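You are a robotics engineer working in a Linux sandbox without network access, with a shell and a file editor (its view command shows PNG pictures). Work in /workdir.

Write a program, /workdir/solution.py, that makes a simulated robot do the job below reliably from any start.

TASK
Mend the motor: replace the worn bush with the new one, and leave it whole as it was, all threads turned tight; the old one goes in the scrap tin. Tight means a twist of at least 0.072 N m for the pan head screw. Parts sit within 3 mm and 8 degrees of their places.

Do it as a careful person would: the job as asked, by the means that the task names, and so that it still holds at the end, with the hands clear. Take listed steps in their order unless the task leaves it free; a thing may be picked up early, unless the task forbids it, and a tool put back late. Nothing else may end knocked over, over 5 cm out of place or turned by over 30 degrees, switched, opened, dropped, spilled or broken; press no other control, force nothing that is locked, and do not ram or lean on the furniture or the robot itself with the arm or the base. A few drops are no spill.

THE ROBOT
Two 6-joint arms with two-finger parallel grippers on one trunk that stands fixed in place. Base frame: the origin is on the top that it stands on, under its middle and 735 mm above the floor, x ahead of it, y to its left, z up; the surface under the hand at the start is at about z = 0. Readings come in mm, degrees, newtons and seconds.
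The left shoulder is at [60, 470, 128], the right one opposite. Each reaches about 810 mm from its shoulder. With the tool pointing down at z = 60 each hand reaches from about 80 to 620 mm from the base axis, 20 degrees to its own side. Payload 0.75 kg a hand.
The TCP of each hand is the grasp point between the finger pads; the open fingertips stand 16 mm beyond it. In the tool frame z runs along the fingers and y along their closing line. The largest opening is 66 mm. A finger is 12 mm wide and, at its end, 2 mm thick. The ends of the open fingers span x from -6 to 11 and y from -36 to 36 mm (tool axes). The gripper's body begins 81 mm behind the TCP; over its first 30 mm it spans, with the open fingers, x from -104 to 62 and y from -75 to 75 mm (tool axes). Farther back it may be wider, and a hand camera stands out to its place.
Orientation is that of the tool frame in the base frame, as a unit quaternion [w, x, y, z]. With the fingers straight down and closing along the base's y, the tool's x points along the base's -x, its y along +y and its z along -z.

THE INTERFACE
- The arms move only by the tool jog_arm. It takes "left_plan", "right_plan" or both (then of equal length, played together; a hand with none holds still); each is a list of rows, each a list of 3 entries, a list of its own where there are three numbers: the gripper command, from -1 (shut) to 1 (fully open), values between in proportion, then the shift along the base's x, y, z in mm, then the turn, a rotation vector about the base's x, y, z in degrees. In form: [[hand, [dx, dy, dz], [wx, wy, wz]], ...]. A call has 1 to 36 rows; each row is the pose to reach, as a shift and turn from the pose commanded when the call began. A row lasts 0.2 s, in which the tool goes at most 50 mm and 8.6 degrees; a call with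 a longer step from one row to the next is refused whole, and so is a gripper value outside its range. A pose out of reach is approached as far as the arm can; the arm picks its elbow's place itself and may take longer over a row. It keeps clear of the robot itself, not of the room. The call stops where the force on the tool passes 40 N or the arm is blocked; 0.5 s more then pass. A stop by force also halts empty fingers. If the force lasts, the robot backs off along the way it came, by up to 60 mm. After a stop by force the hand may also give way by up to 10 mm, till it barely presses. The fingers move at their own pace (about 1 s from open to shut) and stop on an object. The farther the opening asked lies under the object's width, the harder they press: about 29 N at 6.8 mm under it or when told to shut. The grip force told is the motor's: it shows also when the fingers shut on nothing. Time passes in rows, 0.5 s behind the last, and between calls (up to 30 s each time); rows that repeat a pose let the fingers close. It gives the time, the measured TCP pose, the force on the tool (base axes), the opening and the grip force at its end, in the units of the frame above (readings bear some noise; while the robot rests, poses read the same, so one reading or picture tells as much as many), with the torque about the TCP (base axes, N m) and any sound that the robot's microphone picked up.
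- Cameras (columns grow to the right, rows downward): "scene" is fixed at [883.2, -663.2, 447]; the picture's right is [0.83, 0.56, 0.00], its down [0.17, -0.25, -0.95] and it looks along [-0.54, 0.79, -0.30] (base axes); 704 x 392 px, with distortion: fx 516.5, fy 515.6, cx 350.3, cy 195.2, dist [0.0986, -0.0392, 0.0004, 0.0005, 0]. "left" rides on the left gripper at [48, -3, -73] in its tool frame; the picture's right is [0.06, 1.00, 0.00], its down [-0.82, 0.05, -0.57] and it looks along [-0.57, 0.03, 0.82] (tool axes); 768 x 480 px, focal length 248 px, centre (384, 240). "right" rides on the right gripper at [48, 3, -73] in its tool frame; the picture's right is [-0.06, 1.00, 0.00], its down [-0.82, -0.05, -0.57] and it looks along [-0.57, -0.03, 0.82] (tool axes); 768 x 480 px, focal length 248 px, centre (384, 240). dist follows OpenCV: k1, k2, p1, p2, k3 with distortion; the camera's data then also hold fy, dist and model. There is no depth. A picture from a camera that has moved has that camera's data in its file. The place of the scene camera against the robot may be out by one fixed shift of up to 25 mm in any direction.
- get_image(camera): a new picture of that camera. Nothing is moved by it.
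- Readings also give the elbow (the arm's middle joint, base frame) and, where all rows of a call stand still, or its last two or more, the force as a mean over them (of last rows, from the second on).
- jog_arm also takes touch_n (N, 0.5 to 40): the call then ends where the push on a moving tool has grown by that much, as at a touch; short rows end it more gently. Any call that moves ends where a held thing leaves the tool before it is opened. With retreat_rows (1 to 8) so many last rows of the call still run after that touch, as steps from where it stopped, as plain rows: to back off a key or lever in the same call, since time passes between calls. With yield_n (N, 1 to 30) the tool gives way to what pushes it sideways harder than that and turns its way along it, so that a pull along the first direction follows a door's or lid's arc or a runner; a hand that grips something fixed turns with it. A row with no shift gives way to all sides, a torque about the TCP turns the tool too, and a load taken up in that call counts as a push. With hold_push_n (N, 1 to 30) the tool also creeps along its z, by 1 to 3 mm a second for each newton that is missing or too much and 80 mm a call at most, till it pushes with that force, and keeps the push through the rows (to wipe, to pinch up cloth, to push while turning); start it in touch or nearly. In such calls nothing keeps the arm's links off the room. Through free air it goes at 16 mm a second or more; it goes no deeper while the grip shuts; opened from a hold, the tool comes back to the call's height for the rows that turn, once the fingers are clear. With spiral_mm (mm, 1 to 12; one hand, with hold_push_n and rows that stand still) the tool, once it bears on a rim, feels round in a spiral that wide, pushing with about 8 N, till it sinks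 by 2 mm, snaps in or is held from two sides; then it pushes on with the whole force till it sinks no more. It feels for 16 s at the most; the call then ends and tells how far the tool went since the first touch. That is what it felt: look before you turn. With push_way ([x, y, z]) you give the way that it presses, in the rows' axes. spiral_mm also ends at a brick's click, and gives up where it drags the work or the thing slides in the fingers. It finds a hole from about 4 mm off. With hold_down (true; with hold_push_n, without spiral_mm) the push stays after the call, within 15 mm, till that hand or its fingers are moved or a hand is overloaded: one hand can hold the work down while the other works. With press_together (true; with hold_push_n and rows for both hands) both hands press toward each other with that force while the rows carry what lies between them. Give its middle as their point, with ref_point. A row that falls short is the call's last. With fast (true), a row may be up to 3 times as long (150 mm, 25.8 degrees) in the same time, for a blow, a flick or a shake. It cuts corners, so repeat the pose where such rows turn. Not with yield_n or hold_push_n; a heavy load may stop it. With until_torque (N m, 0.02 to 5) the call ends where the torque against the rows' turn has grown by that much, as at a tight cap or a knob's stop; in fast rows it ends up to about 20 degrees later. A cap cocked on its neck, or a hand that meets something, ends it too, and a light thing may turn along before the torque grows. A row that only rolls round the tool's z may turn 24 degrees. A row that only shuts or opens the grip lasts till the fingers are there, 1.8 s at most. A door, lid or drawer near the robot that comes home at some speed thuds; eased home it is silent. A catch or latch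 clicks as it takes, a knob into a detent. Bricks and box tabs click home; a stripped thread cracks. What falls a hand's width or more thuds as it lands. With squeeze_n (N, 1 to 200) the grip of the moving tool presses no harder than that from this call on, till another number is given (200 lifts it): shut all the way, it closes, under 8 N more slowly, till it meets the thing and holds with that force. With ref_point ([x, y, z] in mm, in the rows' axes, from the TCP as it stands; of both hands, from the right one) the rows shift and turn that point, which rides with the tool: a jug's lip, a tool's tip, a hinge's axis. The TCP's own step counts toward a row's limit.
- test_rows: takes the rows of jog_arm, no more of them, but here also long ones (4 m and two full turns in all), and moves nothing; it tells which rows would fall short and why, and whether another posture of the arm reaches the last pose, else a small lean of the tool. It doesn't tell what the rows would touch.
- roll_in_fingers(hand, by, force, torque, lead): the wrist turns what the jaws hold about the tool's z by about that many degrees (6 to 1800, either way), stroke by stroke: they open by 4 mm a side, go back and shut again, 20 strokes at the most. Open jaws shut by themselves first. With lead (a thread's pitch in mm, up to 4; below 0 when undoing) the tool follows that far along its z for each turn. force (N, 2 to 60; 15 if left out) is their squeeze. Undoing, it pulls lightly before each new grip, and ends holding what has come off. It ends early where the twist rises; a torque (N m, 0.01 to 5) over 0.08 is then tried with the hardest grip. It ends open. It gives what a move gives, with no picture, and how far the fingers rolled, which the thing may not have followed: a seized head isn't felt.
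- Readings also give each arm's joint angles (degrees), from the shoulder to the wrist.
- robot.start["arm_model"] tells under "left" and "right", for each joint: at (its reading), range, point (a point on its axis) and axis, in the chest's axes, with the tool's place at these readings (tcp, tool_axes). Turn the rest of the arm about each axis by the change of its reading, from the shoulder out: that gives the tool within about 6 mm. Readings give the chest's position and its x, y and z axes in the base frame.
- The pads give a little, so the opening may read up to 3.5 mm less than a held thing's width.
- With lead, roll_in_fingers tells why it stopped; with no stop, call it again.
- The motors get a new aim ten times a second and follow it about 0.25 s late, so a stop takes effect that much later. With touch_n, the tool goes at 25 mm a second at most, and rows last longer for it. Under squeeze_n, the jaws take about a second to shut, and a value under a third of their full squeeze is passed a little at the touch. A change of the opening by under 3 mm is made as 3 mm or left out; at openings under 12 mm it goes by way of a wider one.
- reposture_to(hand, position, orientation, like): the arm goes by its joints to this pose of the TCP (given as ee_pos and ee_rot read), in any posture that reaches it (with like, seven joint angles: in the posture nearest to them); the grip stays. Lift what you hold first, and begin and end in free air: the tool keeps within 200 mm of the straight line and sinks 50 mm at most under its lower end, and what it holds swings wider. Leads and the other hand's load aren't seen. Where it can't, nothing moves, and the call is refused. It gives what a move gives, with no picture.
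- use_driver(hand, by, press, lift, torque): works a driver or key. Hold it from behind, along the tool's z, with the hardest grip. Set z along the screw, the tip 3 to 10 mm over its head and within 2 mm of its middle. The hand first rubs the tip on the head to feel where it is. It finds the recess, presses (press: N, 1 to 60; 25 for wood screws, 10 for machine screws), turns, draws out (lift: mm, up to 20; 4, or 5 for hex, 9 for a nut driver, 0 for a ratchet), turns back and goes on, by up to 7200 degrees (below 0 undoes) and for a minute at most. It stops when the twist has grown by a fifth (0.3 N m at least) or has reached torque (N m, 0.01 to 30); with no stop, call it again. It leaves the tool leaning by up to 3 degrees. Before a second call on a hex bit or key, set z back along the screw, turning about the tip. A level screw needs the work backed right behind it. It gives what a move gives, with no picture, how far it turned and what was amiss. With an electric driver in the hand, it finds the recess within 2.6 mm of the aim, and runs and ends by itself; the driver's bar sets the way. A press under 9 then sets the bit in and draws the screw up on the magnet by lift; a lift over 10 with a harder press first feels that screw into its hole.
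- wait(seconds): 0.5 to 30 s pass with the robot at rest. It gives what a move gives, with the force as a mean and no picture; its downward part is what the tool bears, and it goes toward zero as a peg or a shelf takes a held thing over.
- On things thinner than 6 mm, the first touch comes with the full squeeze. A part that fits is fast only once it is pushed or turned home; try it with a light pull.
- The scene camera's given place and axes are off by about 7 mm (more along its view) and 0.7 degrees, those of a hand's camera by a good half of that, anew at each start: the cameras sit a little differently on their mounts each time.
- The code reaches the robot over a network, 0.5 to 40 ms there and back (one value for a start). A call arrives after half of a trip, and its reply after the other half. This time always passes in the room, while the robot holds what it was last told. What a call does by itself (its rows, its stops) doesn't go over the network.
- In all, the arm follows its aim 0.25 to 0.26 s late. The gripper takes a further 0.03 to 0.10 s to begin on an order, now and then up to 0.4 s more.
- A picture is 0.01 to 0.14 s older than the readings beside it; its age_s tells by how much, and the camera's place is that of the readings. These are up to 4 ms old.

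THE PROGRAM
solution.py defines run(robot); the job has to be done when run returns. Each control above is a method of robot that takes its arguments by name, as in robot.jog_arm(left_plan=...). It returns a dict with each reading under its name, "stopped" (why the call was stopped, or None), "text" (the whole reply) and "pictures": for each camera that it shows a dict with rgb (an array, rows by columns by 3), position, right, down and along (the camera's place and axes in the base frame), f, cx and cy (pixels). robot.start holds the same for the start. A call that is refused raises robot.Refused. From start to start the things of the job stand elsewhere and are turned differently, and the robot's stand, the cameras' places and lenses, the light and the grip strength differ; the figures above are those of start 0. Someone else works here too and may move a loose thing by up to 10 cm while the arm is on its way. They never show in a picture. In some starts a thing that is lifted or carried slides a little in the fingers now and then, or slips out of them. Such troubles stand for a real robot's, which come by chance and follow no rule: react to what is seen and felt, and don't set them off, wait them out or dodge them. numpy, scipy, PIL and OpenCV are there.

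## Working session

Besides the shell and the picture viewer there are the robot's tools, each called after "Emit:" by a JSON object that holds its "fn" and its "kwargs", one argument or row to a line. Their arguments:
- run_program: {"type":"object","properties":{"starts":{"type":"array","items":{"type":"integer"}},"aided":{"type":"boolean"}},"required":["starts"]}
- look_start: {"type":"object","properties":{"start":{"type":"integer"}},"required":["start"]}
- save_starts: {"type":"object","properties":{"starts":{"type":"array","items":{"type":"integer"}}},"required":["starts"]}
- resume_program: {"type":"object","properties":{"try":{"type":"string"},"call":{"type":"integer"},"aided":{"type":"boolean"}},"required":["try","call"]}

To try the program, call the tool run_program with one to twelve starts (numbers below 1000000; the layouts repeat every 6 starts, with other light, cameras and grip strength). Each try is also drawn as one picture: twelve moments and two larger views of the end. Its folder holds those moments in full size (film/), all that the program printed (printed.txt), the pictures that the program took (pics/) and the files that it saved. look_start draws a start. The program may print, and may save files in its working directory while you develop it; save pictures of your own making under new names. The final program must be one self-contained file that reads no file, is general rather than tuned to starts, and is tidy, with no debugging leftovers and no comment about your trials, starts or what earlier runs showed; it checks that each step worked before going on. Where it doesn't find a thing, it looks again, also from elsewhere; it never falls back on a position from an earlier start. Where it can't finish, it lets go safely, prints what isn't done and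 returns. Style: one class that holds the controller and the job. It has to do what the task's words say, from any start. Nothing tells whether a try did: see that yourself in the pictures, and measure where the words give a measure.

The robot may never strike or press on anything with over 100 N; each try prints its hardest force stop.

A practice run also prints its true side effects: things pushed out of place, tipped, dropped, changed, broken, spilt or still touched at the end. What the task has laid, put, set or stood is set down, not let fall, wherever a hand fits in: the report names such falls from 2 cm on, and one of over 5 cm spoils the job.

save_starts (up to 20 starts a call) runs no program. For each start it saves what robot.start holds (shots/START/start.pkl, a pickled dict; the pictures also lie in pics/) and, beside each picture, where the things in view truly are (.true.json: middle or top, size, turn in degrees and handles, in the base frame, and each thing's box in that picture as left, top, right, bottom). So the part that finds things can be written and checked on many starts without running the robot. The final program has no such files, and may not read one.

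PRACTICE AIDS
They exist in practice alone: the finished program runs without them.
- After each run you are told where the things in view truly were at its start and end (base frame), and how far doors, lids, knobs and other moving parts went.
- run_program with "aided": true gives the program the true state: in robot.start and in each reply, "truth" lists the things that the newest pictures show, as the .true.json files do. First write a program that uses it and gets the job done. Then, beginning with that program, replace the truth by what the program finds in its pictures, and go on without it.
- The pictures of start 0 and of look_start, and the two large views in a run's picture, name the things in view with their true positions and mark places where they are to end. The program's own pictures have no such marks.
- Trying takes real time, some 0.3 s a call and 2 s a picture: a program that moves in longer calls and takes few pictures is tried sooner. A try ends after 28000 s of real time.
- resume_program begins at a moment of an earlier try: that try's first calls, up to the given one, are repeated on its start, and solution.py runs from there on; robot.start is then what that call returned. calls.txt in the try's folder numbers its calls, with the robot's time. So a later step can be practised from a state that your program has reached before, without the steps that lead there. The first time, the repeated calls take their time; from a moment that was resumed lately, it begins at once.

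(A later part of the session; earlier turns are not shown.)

View /tmp/a.png

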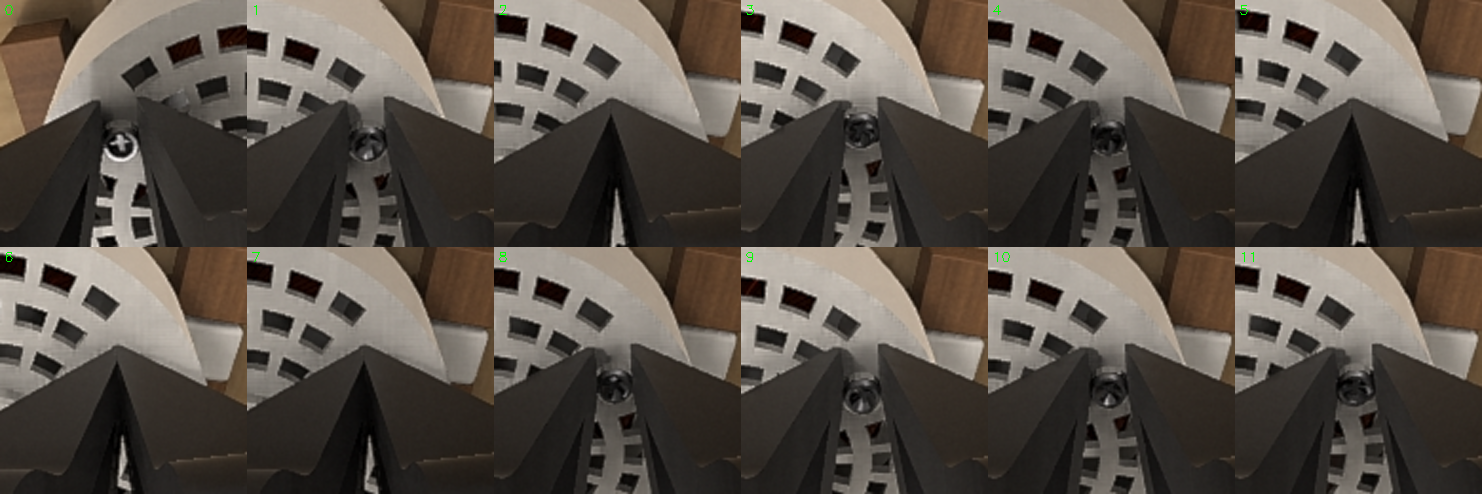

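```bash
cd /workdir && ls && ls dev runs && cat mk.sh L
```

```text
L
__pycache__
dev
mk.sh
pics
runs
shots
solution.py
start0
dev:
an1.py
an2.py
an3.py
an4.py
an5.py
an6.py
an7.py
an8.py
base0.py
base1.py
core.py
devtools.py
exp1.py
exp2.py
exp3.py
exp4.py
kin.py
view.py

runs:
002_start0
003_start0
004_start0
006_start0
006_start1
006_start2
007_start0
008_start0
009_start0
010_start0
011_start0
#!/bin/bash
cd /workdir; cat dev/core.py dev/devtools.py dev/$1.py > solution.py; python3 -m py_compile solution.py
#!/bin/bash
cat $(ls -d /workdir/runs/* | tail -1)/log.txt | grep -v "] view" | cut -c1-${1:-330}
```

```bash
cd /workdir && cat dev/core.py
```

```text
import cv2
import numpy as np
from scipy.ndimage import map_coordinates
from scipy.optimize import least_squares
from scipy.spatial.transform import Rotation

HANDS = ("left", "right")
JOINTS = [0, 1, 3, 4, 5, 6]
UP = np.array([0.0, 0.0, 1.0])
DOWN = np.diag([-1.0, 1.0, -1.0])
FULL_GAP = 66.0
TIP = np.array([0.0, 0.0, 16.0])
WRIST_TO_TCP = 199.7
MAX_REACH = 599.0
CAMERA_AT = {"left": np.array([47.6, -2.8, -72.6]), "right": np.array([47.8, 2.8, -72.5])}
CAMERA_TURN = {"left": (-28.05, -26.47, 83.61), "right": (-26.9, -28.52, 90.19)}
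TIP_CORNERS_X = (8.5, -1.9)
TAP_SCATTER = np.array([0.03, 0.05, 0.1, 0.09, 0.14, 0.1])

BOARD_Z = 12.0
CAP_Z = 115.0


def turn(vector):
    """Rotation matrix of a rotation vector in degrees."""
    return cv2.Rodrigues(np.radians(np.asarray(vector, float)))[0]


def turn_of(matrix):
    """Rotation vector in degrees of a rotation matrix."""
    return Rotation.from_matrix(matrix).as_rotvec(degrees=True)


def about_z(angle):
    return turn([0, 0, angle])


def unit(vector):
    vector = np.asarray(vector, float)
    return vector / np.linalg.norm(vector, axis=-1, keepdims=True)


def polar(radius, angle, z=0.0):
    angle = np.radians(angle)
    return np.stack(np.broadcast_arrays(radius * np.cos(angle), radius * np.sin(angle), z), -1).astype(float)


def bearing(vector):
    return float(np.degrees(np.arctan2(vector[1], vector[0])))


def wrap(angle, period=360.0):
    return (angle + period / 2) % period - period / 2


def sample(image, pixels):
    return map_coordinates(image, [pixels[..., 1], pixels[..., 0]], order=1, mode="nearest")


def project(view, points):
    local = (np.asarray(points, float) - view["at"]) @ view["axes"]
    return local[..., :2] / np.maximum(local[..., 2:], 1e-3) * view["f"] + view["centre"]


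def rays(view, pixels):
    flat = (np.asarray(pixels, float) - view["centre"]) / view["f"]
    return np.concatenate([flat, np.ones_like(flat[..., :1])], -1) @ view["axes"].T


def on_level(view, pixels, z):
    ray = rays(view, pixels)
    return view["at"] + ray * (z - view["at"][2]) / np.minimum(ray[..., 2:], -1e-6)


VENTS = np.concatenate([
    polar(radius, sector + (np.arange(count) - (count - 1) / 2) * pitch)
    for sector in (0, 90, 180, 270)
    for radius, pitch, count in ((24.5, 22.0, 3), (34.0, 15.4, 4), (43.5, 13.0, 5))])


class Unfinished(Exception):
    pass


class MotorRepair:
    def __init__(self, robot):
        self.robot = robot
        self.chain, self.shoulder = {}, {}
        chest = np.array(robot.start["chest position"], float)
        for hand in HANDS:
            model = robot.start["arm_model"][hand]
            left, _, right = np.linalg.svd(np.array(model["tool_axes"]).T)
            self.chain[hand] = dict(
                zero=np.array(model["at"])[JOINTS], limits=np.array(model["range"])[JOINTS],
                points=np.array(model["point"])[JOINTS] + chest, axes=unit(np.array(model["axis"])[JOINTS]),
                tcp=np.array(model["tcp"]) + chest, tool=left @ right)
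            self.shoulder[hand] = self.chain[hand]["points"][1]
        self.joints, self.reading = {}, None
        self.note(robot.start)
        self.aim = {hand: self.joints[hand] + self.band(hand, self.joints[hand]).mean(0) for hand in HANDS}
        self.band_shift = {hand: np.zeros((2, 6)) for hand in HANDS}
        self.grip = {hand: 1.0 for hand in HANDS}
        self.errors = {hand: np.zeros(12) for hand in HANDS}
        self.tip_pixels = {}
        self.sightings = {hand: [] for hand in HANDS}
        self.motor = None

    def log(self, *a):
        pass

    # ---------------------------------------------------------------- kinematics

    def forward(self, hand, joints):
        """TCP position, tool axes and Jacobian (mm and degrees per degree) at these joint angles."""
        chain = self.chain[hand]
        axes, shift, points, lines = np.eye(3), np.zeros(3), [], []
        for point, axis, angle in zip(chain["points"], chain["axes"], joints - chain["zero"]):
            points.append(axes @ point + shift)
            lines.append(axes @ axis)
            axes = axes @ turn(axis * angle)
            shift = points[-1] - axes @ point
        position = axes @ chain["tcp"] + shift
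        lines = np.array(lines)
        jacobian = np.vstack([np.radians(np.cross(lines, position - np.array(points))).T, lines.T])
        return position, axes @ chain["tool"], jacobian

    def inverse(self, hand, position, axes, joints):
        limits = self.chain[hand]["limits"] + [[4, -4]] * 6
        limits[2, 0] = 19.0
        weight = np.array([1, 1, 1, 3, 3, 3.0])
        for _ in range(60):
            now, now_axes, jacobian = self.forward(hand, joints)
            miss = np.r_[position - now, turn_of(axes @ now_axes.T)] * weight
            if np.linalg.norm(miss) < 0.01:
                break
            jacobian = jacobian * weight[:, None]
            step = np.linalg.solve(jacobian.T @ jacobian + 0.003 * np.eye(6), jacobian.T @ miss)
            joints = np.clip(joints + step * min(1, 10 / np.abs(step).max()), limits[:, 0], limits[:, 1])
        return joints, np.linalg.norm(miss)

    def note(self, reply):
        """Keeps a reply, and the joint angles that fit its coarse angles and its finer pose best."""
        self.reading = reply
        for hand in HANDS:
            coarse = np.array(reply[hand + "_joint angles"], float)[JOINTS]
            position, axes, jacobian = self.forward(hand, coarse)
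            read_axes = Rotation.from_quat(np.roll(reply[hand + "_ee_rot"], -1)).as_matrix()
            miss = np.r_[reply[hand + "_ee_pos"] - position, turn_of(read_axes @ axes.T)]
            weight = np.array([10, 10, 10, 15, 15, 15.0])
            self.joints[hand] = coarse + np.linalg.lstsq(
                np.vstack([jacobian * weight[:, None], 25 * np.eye(6)]), np.r_[miss * weight, np.zeros(6)], rcond=None)[0]
        return reply

    def pose(self, hand, point=TIP):
        """Where a point of the tool truly is, and the tool's true axes."""
        position, axes, _ = self.forward(hand, self.joints[hand] + self.errors[hand][:6])
        return position + axes @ point, axes

    def gap(self, hand):
        return self.reading[hand + "_finger_gap"]

    def attitude(self, hand, place, lean=0.0, roll=0.0):
        """Tool axes that lean away from the shoulder; at roll 0 the camera is on the shoulder's side."""
        return about_z(bearing(place - self.shoulder[hand])) @ turn([0, -lean, 0]) @ DOWN @ about_z(roll)

    def least_lean(self, hand, place):
        """The least lean with which the fingertips reach this place."""
        for lean in np.arange(0.0, 70.0, 0.5):
            wrist = place - (WRIST_TO_TCP + TIP[2]) * self.attitude(hand, place, lean)[:, 2]
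            if np.linalg.norm(wrist - self.shoulder[hand]) <= MAX_REACH:
                return lean
        return None

    # ---------------------------------------------------------------- motion

    def band(self, hand, joints):
        """How far each joint's aim leads it when it creeps down (row 0) or up (row 1) against friction."""
        position, axes, _ = self.forward(hand, joints)
        load = np.linalg.norm((position - WRIST_TO_TCP * axes[:, 2] - self.shoulder[hand])[:2]) - 400
        return np.array([[-0.25, -1.52 - 0.0058 * load, -1.05, -0.2, -0.3, -0.3],
                         [0.28, -0.32 - 0.0015 * load, 0.05, 0.2, 0.15, 0.35]])

    def send(self, hand, aims, gaps=None, **options):
        """Plays a list of joint aims, and of finger openings if given, as rows of jog_arm."""
        for first in range(0, len(aims), 36):
            start, start_axes, _ = self.forward(hand, self.aim[hand])
            rows = []
            for index, aim in enumerate(aims[first:first + 36], first):
                position, axes, _ = self.forward(hand, aim)
                if gaps is not None:
                    self.grip[hand] = float(np.clip(2 * gaps[index] / FULL_GAP - 1, -1, 1))
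                rows.append([self.grip[hand], (position - start).tolist(), turn_of(axes @ start_axes.T).tolist()])
            reply = self.note(self.robot.jog_arm(**{hand + "_plan": rows}, **options))
            self.aim[hand] = aim
            if reply["stopped"]:
                self.log("STOP", reply["stopped"])
                self.forget_aim(hand)
                return False
        return True

    def forget_aim(self, hand):
        self.aim[hand] = self.joints[hand] + self.band(hand, self.joints[hand]).mean(0)
        self.band_shift[hand][:] = 0

    def fix_aim(self, hand):
        """Gives the arm an absolute aim where it stands, after calls that moved the aim by themselves."""
        position, axes, _ = self.forward(hand, self.aim[hand])
        self.note(self.robot.reposture_to(hand=hand, position=position.tolist(),
                                          orientation=np.roll(Rotation.from_matrix(axes).as_quat(), 1).tolist()))
        self.band_shift[hand][:] = 0

    def learn_band(self, hand, before, heading):
        """Updates the friction band from how the joints followed a move through free air."""
        joints = self.joints[hand]
        lead = self.aim[hand] - joints - self.band(hand, joints)
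        shift = self.band_shift[hand]
        for j in range(6):
            if heading[j]:
                side = int(heading[j] > 0)
                if (joints[j] - before[j]) * heading[j] > 0.5:
                    shift[:, j] += 0.4 * np.clip(lead[side, j] - shift[side, j], -1, 1)

    def glide(self, hand, place, axes=None, point=TIP, step=25.0, free=True, start=None, **options):
        """Carries a point of the tool along a straight line, with the aim leading each joint by its friction."""
        origin, origin_axes = self.pose(hand, point) if start is None else start
        axes = origin_axes if axes is None else axes
        swing = turn_of(axes @ origin_axes.T)
        count = int(max(np.linalg.norm(place - origin) / step, np.linalg.norm(swing) / 6.5)) + 1
        offsets = self.errors[hand][:6]
        before = joints = self.joints[hand]
        lead = self.aim[hand] - joints
        anchor, heading, aims = joints.copy(), np.zeros(6), []
        for share in np.arange(1, count + 1) / count:
            way_axes = turn(swing * share) @ origin_axes
            way = origin + (place - origin) * share - way_axes @ point
            joints, miss = self.inverse(hand, way, way_axes, joints + offsets)
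            joints = joints - offsets
            if miss > (2 if share == 1 else 25):
                raise Unfinished(f"a place is out of the {hand} arm's reach")
            moving = np.abs(joints - anchor) > 0.08
            heading[moving] = np.sign(joints - anchor)[moving]
            anchor[moving] = joints[moving]
            band = self.band(hand, joints) + self.band_shift[hand]
            lead = np.where(heading > 0, band[1], np.where(heading < 0, band[0], lead))
            aims.append(joints + lead)
        done = self.send(hand, aims, **options)
        if done and free:
            self.learn_band(hand, before, heading)
        return done

    def settle(self, hand, place, axes, point=TIP, within=0.4, height=0.8, tries=14):
        """Taps the sticking joints along till a point of the tool rests at a place; tells whether it got there."""
        scale = np.array([1 / within, 1 / within, 1 / height, 0.5, 0.5, 0.5])
        for attempt in range(tries + 1):
            before = self.joints[hand]
            position, now_axes, jacobian = self.forward(hand, before + self.errors[hand][:6])
            arm = now_axes @ point
            miss = np.r_[place - position - arm, turn_of(axes @ now_axes.T)] * scale
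            self.log("  settle", miss / scale)
            arrived = max(np.linalg.norm(miss[:2]), abs(miss[2]), np.linalg.norm(miss[3:])) < 1
            if arrived or attempt == tries:
                self.log("settled", attempt, miss / scale)
                return arrived
            jacobian[:3] += np.radians(np.cross(jacobian[3:].T, arm)).T
            step = self.cheapest_step(jacobian * scale[:, None], miss)
            heading = np.sign(step)
            nominal = self.band(hand, before)
            band = nominal + self.band_shift[hand]
            middle = before + band.mean(0)
            tap = middle + heading * 0.6 * (band[1] - band[0]) + 1.4 * step
            if not self.send(hand, [tap, middle + step]):
                return False
            short = np.clip(step - (self.joints[hand] - before), -0.3, 0.3)
            for j in np.flatnonzero(heading):
                self.band_shift[hand][int(heading[j] > 0), j] += 0.6 * short[j]
            width = np.diff(self.band_shift[hand], axis=0)[0]
            kept = np.clip(width, *(np.diff(nominal, axis=0) * [[-0.4], [0.8]]))
            self.band_shift[hand] = self.band_shift[hand].mean(0) + kept * [[-0.5], [0.5]]

    @staticmethod
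    def cheapest_step(jacobian, miss):
        """The joint step that makes up a miss while moving as few joints as it can."""
        best = (np.inf, None)
        lever = np.linalg.norm(jacobian, axis=0)
        for choice in range(1, 64):
            used = [j for j in range(6) if choice >> j & 1]
            step = np.zeros(6)
            part = jacobian[:, used]
            step[used] = np.linalg.solve(part.T @ part + 0.5 * np.eye(len(used)), part.T @ miss)
            doubt = lever * (TAP_SCATTER + 0.15 * np.abs(step)) * (step != 0)
            cost = np.sum((jacobian @ step - miss) ** 2) + 0.5 * step @ step + 0.5 * doubt @ doubt
            best = min(best, (cost, step), key=lambda entry: entry[0])
        return best[1]

    def set_gap(self, hand, gap, **options):
        self.send(hand, [self.aim[hand]], [gap], **options)

    # ---------------------------------------------------------------- cameras

    def place_camera(self, view, errors):
        position, axes, _ = self.forward(view["hand"], view["joints"] + errors[:6])
        mount = turn(errors[9:12]) @ turn(CAMERA_TURN[view["hand"]])
        return dict(view, at=position + axes @ (CAMERA_AT[view["hand"]] + errors[6:9]), axes=axes @ mount,
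                    tcp=position, tool=axes)

    def look(self, hand):
        picture = self.robot.get_image(camera=hand)["pictures"][hand]
        view = dict(hand=hand, rgb=picture["rgb"].astype(np.float32), f=picture["f"], gap=self.gap(hand),
                    centre=np.array([picture["cx"], picture["cy"]]) - 0.5, joints=self.joints[hand].copy())
        return self.place_camera(view, self.errors[hand])

    def tip_corners(self, gap):
        return np.array([[x, side * gap / 2, TIP[2]] for side in (-1, 1) for x in TIP_CORNERS_X])

    def find_fingertips(self, view):
        """The two corners of each open fingertip in the picture, or None against an unquiet background."""
        grey = view["rgb"].mean(2)
        tone = np.log(cv2.GaussianBlur(grey, (0, 0), 1) + 10)
        guess = project(view, view["tcp"] + self.tip_corners(view["gap"]) @ view["tool"].T)
        flanks = {"right": (((-28, 10), (-7, 21)), ((30, 6.5), (10, 25))),
                  "left": (((-30, 6.5), (-10, 25)), ((28, 10), (7, 21)))}[view["hand"]]
        shifts = np.stack(np.meshgrid(np.arange(-30, 31), np.arange(-30, 31)), -1).reshape(-1, 1, 1, 2)
        across, corners = np.arange(-5, 5.01, 0.25), []
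        for (upper, lower), (back, inner), side in zip(guess.reshape(2, 2, 2), unit(flanks), (-1, 1)):
            ends = np.array([[upper + 6 * back, upper + 45 * back],
                             [upper + 0.15 * (lower - upper), upper + 0.85 * (lower - upper)],
                             [lower + 3 * inner, lower + 22 * inner]])
            points = ends[:, :1] + (ends[:, 1:] - ends[:, :1]) * np.linspace(0, 1, 16)[:, None]
            normals = unit(ends[:, 1:] - ends[:, :1])[..., ::-1] * [-1, 1]
            normals *= np.sign(np.sum(normals * (ends[:, :1] - (upper + lower) / 2 - [15 * side, 5]), -1))[..., None]
            contrast = sample(tone, shifts + points + 2.5 * normals) - sample(tone, shifts + points - 2.5 * normals)
            points = points + shifts[np.clip(contrast, -1, 0.7).mean((1, 2)).argmax(), 0]
            lines = []
            for line, normal in zip(points, normals):
                slope = np.gradient(sample(grey, line[:, None] + normal * across[:, None]), axis=1)
                slope = cv2.GaussianBlur(slope, (9, 1), 2)
                weight = np.clip(slope - 0.5 * slope.max(1, keepdims=True), 0, None) + 1e-9
                edge = line + normal * (weight @ across / weight.sum(1))[:, None]
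                fit = cv2.fitLine(edge.astype(np.float32), cv2.DIST_HUBER, 0, 0.01, 0.01).ravel()
                if np.std(edge @ [-fit[1], fit[0]]) > 0.35:
                    return None
                lines.append([-fit[1], fit[0], fit[1] * fit[2] - fit[0] * fit[3]])
            for first, second in zip(lines, lines[1:]):
                corner = np.cross(first, second)
                corners.append(corner[:2] / corner[2])
        return np.array(corners)

    def calibrate(self, hand):
        """Fits the arm's joint offsets, its camera's mount and the motor's place to the fingertips and sightings."""
        spread = np.array([1, 1, 1, 3, 3, 6, 3, 3, 3, 0.4, 0.4, 0.4])
        sightings = self.sightings[hand]
        motor = np.zeros(4) if self.motor is None else self.motor

        def misfit(values):
            errors, place = values[:12], motor + values[12:]
            view, corners = self.tip_pixels[hand]
            view = self.place_camera(view, errors)
            tips = project(view, view["tcp"] + self.tip_corners(view["gap"]) @ view["tool"].T)
            parts = [errors / spread, values[12:] / ([20, 20, 1e-3, 1e-3 + 10] if hand == "right" else 1e-3),
                     (tips - corners).ravel() / 0.15]
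            for view, points, pixels in sightings:
                world = points @ about_z(place[3]).T + place[:3]
                parts.append((project(self.place_camera(view, errors), world) - pixels).ravel() / np.sqrt(len(points) * 0.03))
            return np.concatenate(parts)

        fit = least_squares(misfit, np.r_[self.errors[hand], np.zeros(4)], loss="soft_l1", f_scale=2.0, x_scale="jac")
        self.errors[hand] = fit.x[:12]
        if self.motor is not None:
            self.motor = motor + fit.x[12:]
        self.log("calib", hand, fit.x[:12], self.motor, fit.fun[16:24], np.std(fit.fun[24:]) if sightings else "")

    def find_vents(self, view):
        grey = cv2.GaussianBlur(view["rgb"].min(2), (0, 0), 0.5)
        ground = cv2.morphologyEx(grey, cv2.MORPH_CLOSE, cv2.getStructuringElement(cv2.MORPH_ELLIPSE, (31, 31)))
        dark = (grey < 0.66 * ground) & (ground > 0.55 * np.percentile(grey, 99.5))
        _, _, boxes, centres = cv2.connectedComponentsWithStats(dark.astype(np.uint8), connectivity=4)
        area = boxes[:, 4]
        return centres[(area > 6) & (area < 700) & (area > 0.4 * boxes[:, 2] * boxes[:, 3])]

    def find_cap(self, view, z, near=None):
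        """Finds the cap by its vents. Gives its top's middle, its axes, the vents matched and their pixels."""
        pixels = self.find_vents(view)
        seen = on_level(view, pixels, z)[:, :2]
        keep = np.linalg.norm(seen - (view["at"] if near is None else near)[:2], axis=1) < (450 if near is None else 70)
        pixels, seen = pixels[keep], seen[keep]
        if len(seen) < 12:
            return None
        crowd = (np.linalg.norm(seen[:, None] - seen, axis=2) < 30).sum(1)
        middle = seen[crowd.argmax()]
        best = (0, None, None)
        for scale in (0.94, 1.0, 1.06):
            for yaw in np.arange(-45, 45, 2.0):
                votes = (seen[:, None] - scale * (VENTS @ about_z(yaw).T)[:, :2] - middle).reshape(-1, 2)
                tally = np.histogram2d(*votes.T, bins=140, range=[[-70, 70]] * 2)[0]
                tally = cv2.GaussianBlur(tally, (0, 0), 1.1)
                if tally.max() > best[0]:
                    best = (tally.max(), middle + np.array(np.unravel_index(tally.argmax(), tally.shape)) - 69.5, yaw, scale)
        _, centre, yaw, scale = best
        centre = view["at"] + (np.r_[centre, z] - view["at"]) / scale
        values = np.r_[centre, 0, 0, 0]

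        def vents(values):
            return project(view, values[:3] + VENTS @ (turn(values[3:]) @ about_z(yaw)).T)

        for gate in (5, 3.5, 2, 1.5):
            apart = np.linalg.norm(vents(values)[:, None] - pixels, axis=2)
            found = apart.min(1) < gate
            if found.sum() < 12:
                return None
            matched = pixels[apart.argmin(1)[found]]
            values = least_squares(lambda v: np.r_[(vents(v)[found] - matched).ravel(), v[3:5] * 0.05], values,
                                   loss="soft_l1", f_scale=0.4).x
        return values[:3], turn(values[3:]) @ about_z(yaw), VENTS[found], matched
```

```bash
cd /workdir && cat dev/devtools.py dev/view.py dev/exp1.py dev/exp3.py dev/exp4.py
```

```text
import pickle, time, traceback, glob
np.set_printoptions(precision=2, suppress=True, linewidth=220)
class Counted:
    def __init__(s, r): s.r=r; s.n=0; s.start=r.start; s.Refused=r.Refused; s.truth=None; s.f=None
    def __getattr__(s, k):
        f=getattr(s.r,k)
        def g(**kw):
            o=f(**kw); s.n+=1
            if o.get('truth'): s.truth=o['truth']
            return o
        return g
class Dev(MotorRepair):
    def __init__(s, robot, resume=None):
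        s.lf=open('log.txt','w'); s.views=[]; s.t0=time.time(); s.verbose=False
        r=Counted(robot)
        if resume:
            st=pickle.load(open(resume,'rb')); r.n=st.pop('n'); s.__dict__.update(st); s.robot=r
        else: super().__init__(r)
    def log(s,*a):
        if not s.verbose and isinstance(a[0],str) and a[0].startswith('  '): return
        print(f'[{s.robot.n} {s.reading["t"]:.0f}s]',*[round(float(x),2) if isinstance(x,(float,np.floating)) else x for x in a],file=s.lf,flush=True)
    def look(s,hand):
        v=super().look(hand); v['id']=len(s.views)
        s.views.append(dict(v,rgb=v['rgb'].astype(np.uint8),n=s.robot.n,truth=s.robot.truth,motor=None if s.motor is None else s.motor.copy(),errors=s.errors[hand].copy())); s.log('view',v['id'],hand,'tip',v['tcp']+v['tool']@TIP,'gap',v['gap']); return v
    def tr(s,*names):
        T=s.robot.truth
        if isinstance(T,dict): T=T.get('things',T)
        return [(t['name'][-8:],t.get('centre'),t.get('yaw'),t.get('tilt')) for t in (T or []) if any(n in t['name'] for n in names) and 'centre' in t]
    def st(s,h,tag=''):
        o=s.reading; p,R=s.pose(h)
        s.log(tag,'tip',p,'z',R[:,2],'q',s.joints[h],'F',o[h+'_ft_force'],'M',o[h+'_moment'],'gap',o[h+'_finger_gap'],o[h+'_gripper_force'],o['stopped'] or '')
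    def extra(s):
        return ' | '.join(l for l in s.reading['text'].split('\n') if not l.startswith(('left_','right_','t:','chest')))
    def checkpoint(s,name):
        st={k:v for k,v in s.__dict__.items() if k not in('robot','lf','views','t0','verbose')}; st['n']=s.robot.n
        st['reading']={k:v for k,v in s.reading.items() if k!='pictures'}
        pickle.dump(st,open(f'ck_{name}.pkl','wb')); s.log('CHECKPOINT',name,'call',s.robot.n)
    def guarded(s,f):
        try: f()
        except Exception: s.log(traceback.format_exc()); print(traceback.format_exc()[-600:])
        s.log('real',time.time()-s.t0); pickle.dump(s.views,open('views.pkl','wb'))
import pickle,sys,numpy as np,cv2,glob
def load(run):
    d=glob.glob(f'/workdir/runs/{int(run):03d}_*')[0] if str(run).isdigit() else run
    return pickle.load(open(d+'/log.pkl','rb'))
def pics(run,name=None): return [e for e in load(run) if e['tag']=='pic' and (name is None or e['name']==name)]
def sheet(ims,cols,out='/tmp/a.png',crop=None,s=1,labels=None):
    L=[]
    for i,im in enumerate(ims):
        if crop: im=im[crop[1]:crop[3],crop[0]:crop[2]]
        if s!=1: im=cv2.resize(im,None,fx=s,fy=s,interpolation=cv2.INTER_CUBIC if s>1 else cv2.INTER_AREA)
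        im=np.ascontiguousarray(im)
        cv2.putText(im,str(labels[i] if labels else i),(4,14),0,0.45,(0,255,0),1)
        L.append(im)
    h=max(i.shape[0] for i in L); w=max(i.shape[1] for i in L)
    W=np.zeros((h*((len(L)+cols-1)//cols),w*min(cols,len(L)),3),np.uint8)
    for i,im in enumerate(L): W[(i//cols)*h:(i//cols)*h+im.shape[0],(i%cols)*w:(i%cols)*w+im.shape[1]]=im
    cv2.imwrite(out,W[:,:,::-1])
def views(run=None):
    d=sorted(glob.glob('/workdir/runs/*'))[-1] if run is None else glob.glob(f'/workdir/runs/{run}*')[0]
    return pickle.load(open(d+'/views.pkl','rb'))

def run(robot):
    s=Dev(robot); s.guarded(lambda: go(s))
def go(s):
    h='right'; s.verbose=True
    s.glide('left',np.array([380,300,230.]),DOWN)
    p=np.array([420,-250,170.]); s.glide(h,p+[-40,0,60],s.attitude(h,p)); s.fix_aim(h); s.glide(h,p-[40,0,80],s.attitude(h,p))
    v=s.look(h); c=s.find_fingertips(v); s.log(c); s.tip_pixels[h]=(v,c); s.calibrate(h)
    s.glide(h,p+[-40,100,40],s.attitude(h,p))
    v=s.look(h); r=s.find_cap(v,CAP_Z); s.log(r[0],turn_of(r[1]),len(r[2]))
    s.motor=np.r_[r[0][:2],CAP_Z,turn_of(r[1])[2]]
    for dp,lean,roll in (([0,0,70],14,0),([0,0,70],12,75),([-15,-15,65],8,150),([0,0,70],14,75),([0,0,70],14,-60),([10,10,90],24,0)):
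        p=s.motor[:3]+dp; s.glide(h,p,s.attitude(h,p,lean,roll))
        v=s.look(h); r=s.find_cap(v,CAP_Z,s.motor[:3]); s.log(r[0],turn_of(r[1]),len(r[2]))
        s.sightings[h].append((v,r[2],r[3])); s.calibrate(h)
    s.checkpoint('cal')
    rng=np.random.default_rng(0)
    for k in range(6):
        p=s.motor[:3]+[0,0,70]+rng.uniform(-8,8,3); R=s.attitude(h,p,14,0)
        s.glide(h,p,R); s.log('target',p); s.settle(h,p,R)
        v=s.look(h); r=s.find_cap(v,CAP_Z,s.motor[:3]); s.log('cap-motor',r[0]-s.motor[:3],turn_of(r[1]),len(r[2]))
        for i in range(2):
            s.note(s.robot.wait(seconds=.5)); s.log('wait',s.pose(h)[0]-p)
        v=s.look(h); r=s.find_cap(v,CAP_Z,s.motor[:3]); s.log('cap-motor',r[0]-s.motor[:3],turn_of(r[1]),len(r[2]))

def run(robot):
    s=Dev(robot,'/workdir/runs/007_start0/ck_cal.pkl'); s.guarded(lambda: go(s))
def go(s):
    h='right'
    rng=np.random.default_rng(0)
    for k in range(10):
        p=s.motor[:3]+[0,0,70]+rng.uniform(-8,8,3); R=s.attitude(h,p,14,0)
        s.glide(h,p,R); s.log('first',p-s.pose(h)[0]); s.settle(h,p,R)
    s.log(s.band_shift[h])
    sc=s.motor[:3]+polar(36,225+s.motor[3]); R=s.attitude(h,sc,0,0)
    s.glide(h,sc+[0,0,60],s.attitude(h,sc,8,0)); s.set_gap(h,18); s.glide(h,sc+[0,0,10],R); s.settle(h,sc+[0,0,6],R,height=1.5)
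    v=s.look(h); r=s.find_cap(v,CAP_Z,s.motor[:3]); s.log('cap-motor',r and (r[0]-s.motor[:3],turn_of(r[1]),len(r[2])))
    s.checkpoint('above')
    for k in range(5):
        s.send(h,[s.joints[h]+s.band(h,s.joints[h]).mean(0) if k==0 else s.aim[h]+[0,.4,0,0,0,0]]) if k<1 else s.send(h,[s.aim[h]+[0,.45,0,0,0,0]]); s.st(h,'down')
    v=s.look(h); s.log(s.tr('screw'))
    s.checkpoint('touch')
    s.note(s.robot.roll_in_fingers(hand=h,by=-360,lead=-0.7)); s.st(h,'rolled'); s.log(s.extra())
    v=s.look(h); s.log(s.tr('screw'))
    s.note(s.robot.roll_in_fingers(hand=h,by=-720,lead=-0.7)); s.st(h,'rolled'); s.log(s.extra())
    v=s.look(h); s.log(s.tr('screw'))

def run(robot):
    s=Dev(robot,'/workdir/runs/010_start0/ck_touch.pkl'); s.guarded(lambda: go(s))
def go(s):
    h='right'; E6=np.eye(6)[5]
    base=s.joints[h]+s.band(h,s.joints[h]).mean(0); s.send(h,[base]); s.st(h)
    def roll(a,b):
        n=int(abs(b-a)/23)+1; return [base+E6*(a+(b-a)*k/n) for k in range(1,n+1)]
    A=55
    s.send(h,roll(0,A)); s.st(h,'back')
    s.set_gap(h,0); s.st(h,'shut'); s.look(h)
    s.send(h,roll(A,-A)); s.st(h,'rolled');s.look(h); s.log(s.tr('head')[:4])
    s.set_gap(h,15); s.st(h,'open')
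    for k in range(10):
        aims=[];gaps=[]
        for i in range(2):
            r=roll(-A,A); aims+=r; gaps+=[15]*len(r)
            aims+=[aims[-1]]; gaps+=[0]
            r=roll(A,-A); aims+=r+r[-1:]; gaps+=[0]*(len(r)+1)
            aims+=[aims[-1]]; gaps+=[15]
        s.send(h,aims[:-1],gaps); s.st(h,'strokes'); s.look(h); s.log([t for t in s.tr('head') if t[1][0]<430 and t[1][1]<-50])
        s.set_gap(h,15)
    s.checkpoint('a')
```

View /workdir/start0/pics/000_scene.png

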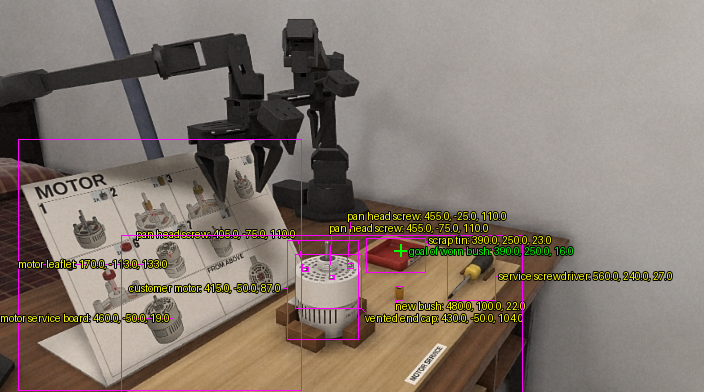

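View /workdir/start0/pics/000_right.png

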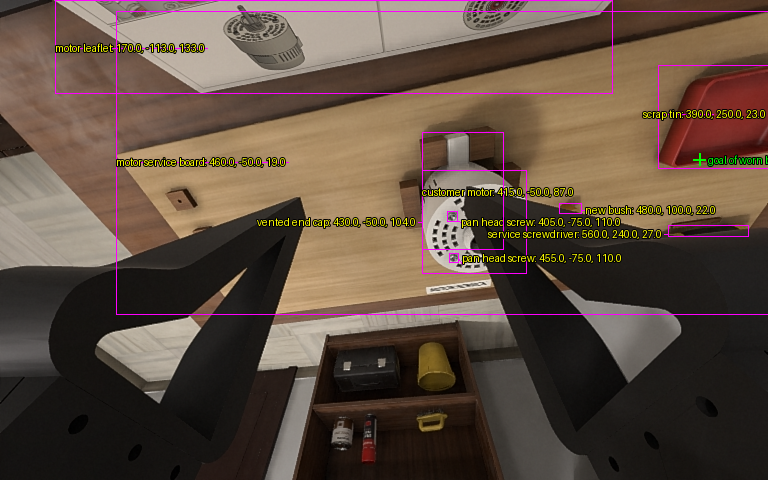

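```bash
cd /workdir && ls runs/011_start0 runs/011_start0/film runs/011_start0/pics | head -60; cat runs/011_start0/log.txt | cut -c1-260 | head -60; cat shots/0/*scene*.true.json | head -c 3000; nproc; free -g
```

```text
runs/011_start0:
calls.txt
ck_a.pkl
film
film.png
log.txt
pics
printed.txt
solution.py
views.pkl

runs/011_start0/film:
00_28s.png
01_39s.png
02_55s.png
03_66s.png
04_82s.png
05_93s.png
06_111s.png
07_123s.png
08_145s.png
09_166s.png
10_205s.png
11_230s.png

runs/011_start0/pics:
176_right.json
176_right.png
180_right.json
180_right.png
182_right.json
182_right.png
186_right.json
186_right.png
189_right.json
189_right.png
193_right.json
193_right.png
197_right.json
197_right.png
201_right.json
201_right.png
204_right.json
204_right.png
208_right.json
208_right.png
211_right.json
211_right.png
215_right.json
215_right.png
218_right.json
218_right.png
[150 146s]  tip [401.32 -71.26 114.94] z [-0.02 -0.02 -1.  ] q [49.32 38.   51.48 -0.88 92.17 -7.09] F [-1.6, -1.8, -0.6] M [0.05, 0.0, 0.0] gap 17.8 0.1 
[151 147s] back tip [400.23 -70.25 114.95] z [-0.02 -0.01 -1.  ] q [49.4  37.98 51.51 -0.69 92.11 47.22] F [-0.2, 1.6, -0.2] M [-0.01, -0.05, 0.1] gap 17.8 0.2 
[152 148s] shut tip [400.16 -72.05 115.32] z [-0.02 -0.02 -1.  ] q [49.31 37.95 51.49 -0.79 92.51 47.48] F [-0.8, -1.1, -0.8] M [-0.01, -0.09, 0.08] gap 7.8 29.1 
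[153 148s] view 0 right tip [400.16 -72.05 115.32] gap 7.8
[154 149s] rolled tip [402.55 -72.75 116.02] z [-0.02 -0.02 -1.  ] q [ 49.15  37.85  51.53  -0.99  92.24 -61.01] F [-0.1, 0.1, 1.0] M [0.37, -0.11, -0.21] gap 7.8 28.7 
[155 149s] view 1 right tip [402.55 -72.75 116.02] gap 7.8
[155 149s] [('ad screw', [405.0, -24.0, 110.0], 91.0, 0), ('ad screw', [406.0, -74.0, 111.0], -161.0, 0), ('ad screw', [457.0, -74.0, 110.0], 91.0, 0), ('ad screw', [456.0, -23.0, 110.0], 91.0, 0)]
[156 150s] open tip [401.   -72.21 116.91] z [-0.02 -0.02 -1.  ] q [ 49.32  37.76  51.51  -1.    92.42 -61.79] F [0.9, 0.6, 1.2] M [0.08, -0.05, -0.03] gap 14.3 0.0 
[157 157s] strokes tip [402.95 -71.6  119.4 ] z [-0.01 -0.01 -1.  ] q [ 49.2   37.54  51.43  -0.99  92.06 -61.5 ] F [-0.8, -2.3, -1.4] M [0.04, -0.04, -0.03] gap 0.0 23.3 
[158 157s] view 2 right tip [402.95 -71.6  119.4 ] gap 0.0
[158 157s] [('ad screw', [405.0, -75.0, 110.0], -34.0, 0)]
[160 166s] strokes tip [401.46 -71.23 118.16] z [-0.02 -0.01 -1.  ] q [ 49.23  37.49  51.74  -0.7   91.93 -61.98] F [-3.9, -4.8, -0.1] M [0.05, -0.04, -0.08] gap 7.4 29.1 
[161 166s] view 3 right tip [401.46 -71.23 118.16] gap 7.4
[161 166s] [('ad screw', [405.0, -75.0, 111.0], 76.0, 0)]
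[163 174s] strokes tip [401.87 -72.71 117.87] z [-0.02 -0.02 -1.  ] q [ 49.26  37.53  51.73  -1.11  92.17 -61.5 ] F [-2.5, -1.3, -0.3] M [-0.01, 0.07, -0.08] gap 7.4 29.2 
[164 174s] view 4 right tip [401.87 -72.71 117.87] gap 7.4
[164 174s] [('ad screw', [405.0, -75.0, 111.0], 173.0, 0)]
[166 181s] strokes tip [403.22 -71.11 120.13] z [-0.01 -0.01 -1.  ] q [ 49.21  37.58  51.22  -0.99  92.12 -61.73] F [-0.3, 2.9, 1.8] M [-0.06, 0.02, -0.04] gap 0.0 22.5 
[167 181s] view 5 right tip [403.22 -71.11 120.13] gap 0.0
[167 181s] [('ad screw', [405.0, -75.0, 111.0], -48.0, 0)]
[169 189s] strokes tip [401.69 -70.75 120.3 ] z [-0.01 -0.01 -1.  ] q [ 49.36  37.45  51.41  -0.99  92.13 -61.78] F [-0.4, -1.6, 1.1] M [-0.01, -0.02, -0.05] gap 0.0 22.8 
[170 189s] view 6 right tip [401.69 -70.75 120.3 ] gap 0.0
[170 189s] [('ad screw', [405.0, -75.0, 111.0], -59.0, 0)]
[172 197s] strokes tip [401.61 -72.03 120.29] z [-0.01 -0.01 -1.  ] q [ 49.28  37.43  51.44  -1.    92.37 -61.81] F [-3.7, -3.6, -1.0] M [0.02, -0.02, -0.03] gap 0.0 22.4 
[173 197s] view 7 right tip [401.61 -72.03 120.29] gap 0.0
[173 197s] [('ad screw', [405.0, -75.0, 111.0], -56.0, 0)]
[175 205s] strokes tip [402.28 -73.04 118.42] z [-0.02 -0.02 -1.  ] q [ 49.2   37.58  51.55  -1.1   92.34 -61.69] F [-2.7, -4.3, -0.3] M [-0.01, 0.04, -0.03] gap 7.6 28.9 
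[176 205s] view 8 right tip [402.28 -73.04 118.42] gap 7.6
[176 205s] [('ad screw', [406.0, -75.0, 112.0], 163.0, 0)]
[178 213s] strokes tip [402.68 -73.86 116.71] z [-0.02 -0.02 -1.  ] q [ 49.11  37.68  51.69  -1.1   92.29 -61.78] F [0.7, -1.1, 0.3] M [-0.16, -0.01, -0.04] gap 7.9 28.9 
[179 213s] view 9 right tip [402.68 -73.86 116.71] gap 7.9
[179 213s] [('ad screw', [406.0, -75.0, 112.0], 30.0, 0)]
[181 221s] strokes tip [402.47 -73.04 117.86] z [-0.01 -0.01 -1.  ] q [ 49.19  37.52  51.75  -1.13  92.11 -61.5 ] F [-0.1, -0.3, 1.7] M [0.01, -0.05, -0.08] gap 7.9 28.6 
[182 221s] view 10 right tip [402.47 -73.04 117.86] gap 7.9
[182 221s] [('ad screw', [406.0, -75.0, 113.0], -118.0, 0)]
[184 228s] strokes tip [402.23 -72.06 118.05] z [-0.02 -0.01 -1.  ] q [ 49.22  37.7   51.41  -0.99  92.29 -61.61] F [-1.5, -2.5, -0.1] M [-0.04, 0.03, -0.05] gap 7.8 29.1 
[185 228s] view 11 right tip [402.23 -72.06 118.05] gap 7.8
[185 228s] [('ad screw', [406.0, -75.0, 113.0], 94.0, 0)]
[186 230s] CHECKPOINT a call 186
[186 230s] real 138.91
2
               total        used        free      shared  buff/cache   available
Mem:               3           0           3           0           0           3
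Swap:              0           0           0cat: 'shots/0/*scene*.true.json': No such file or directory
```

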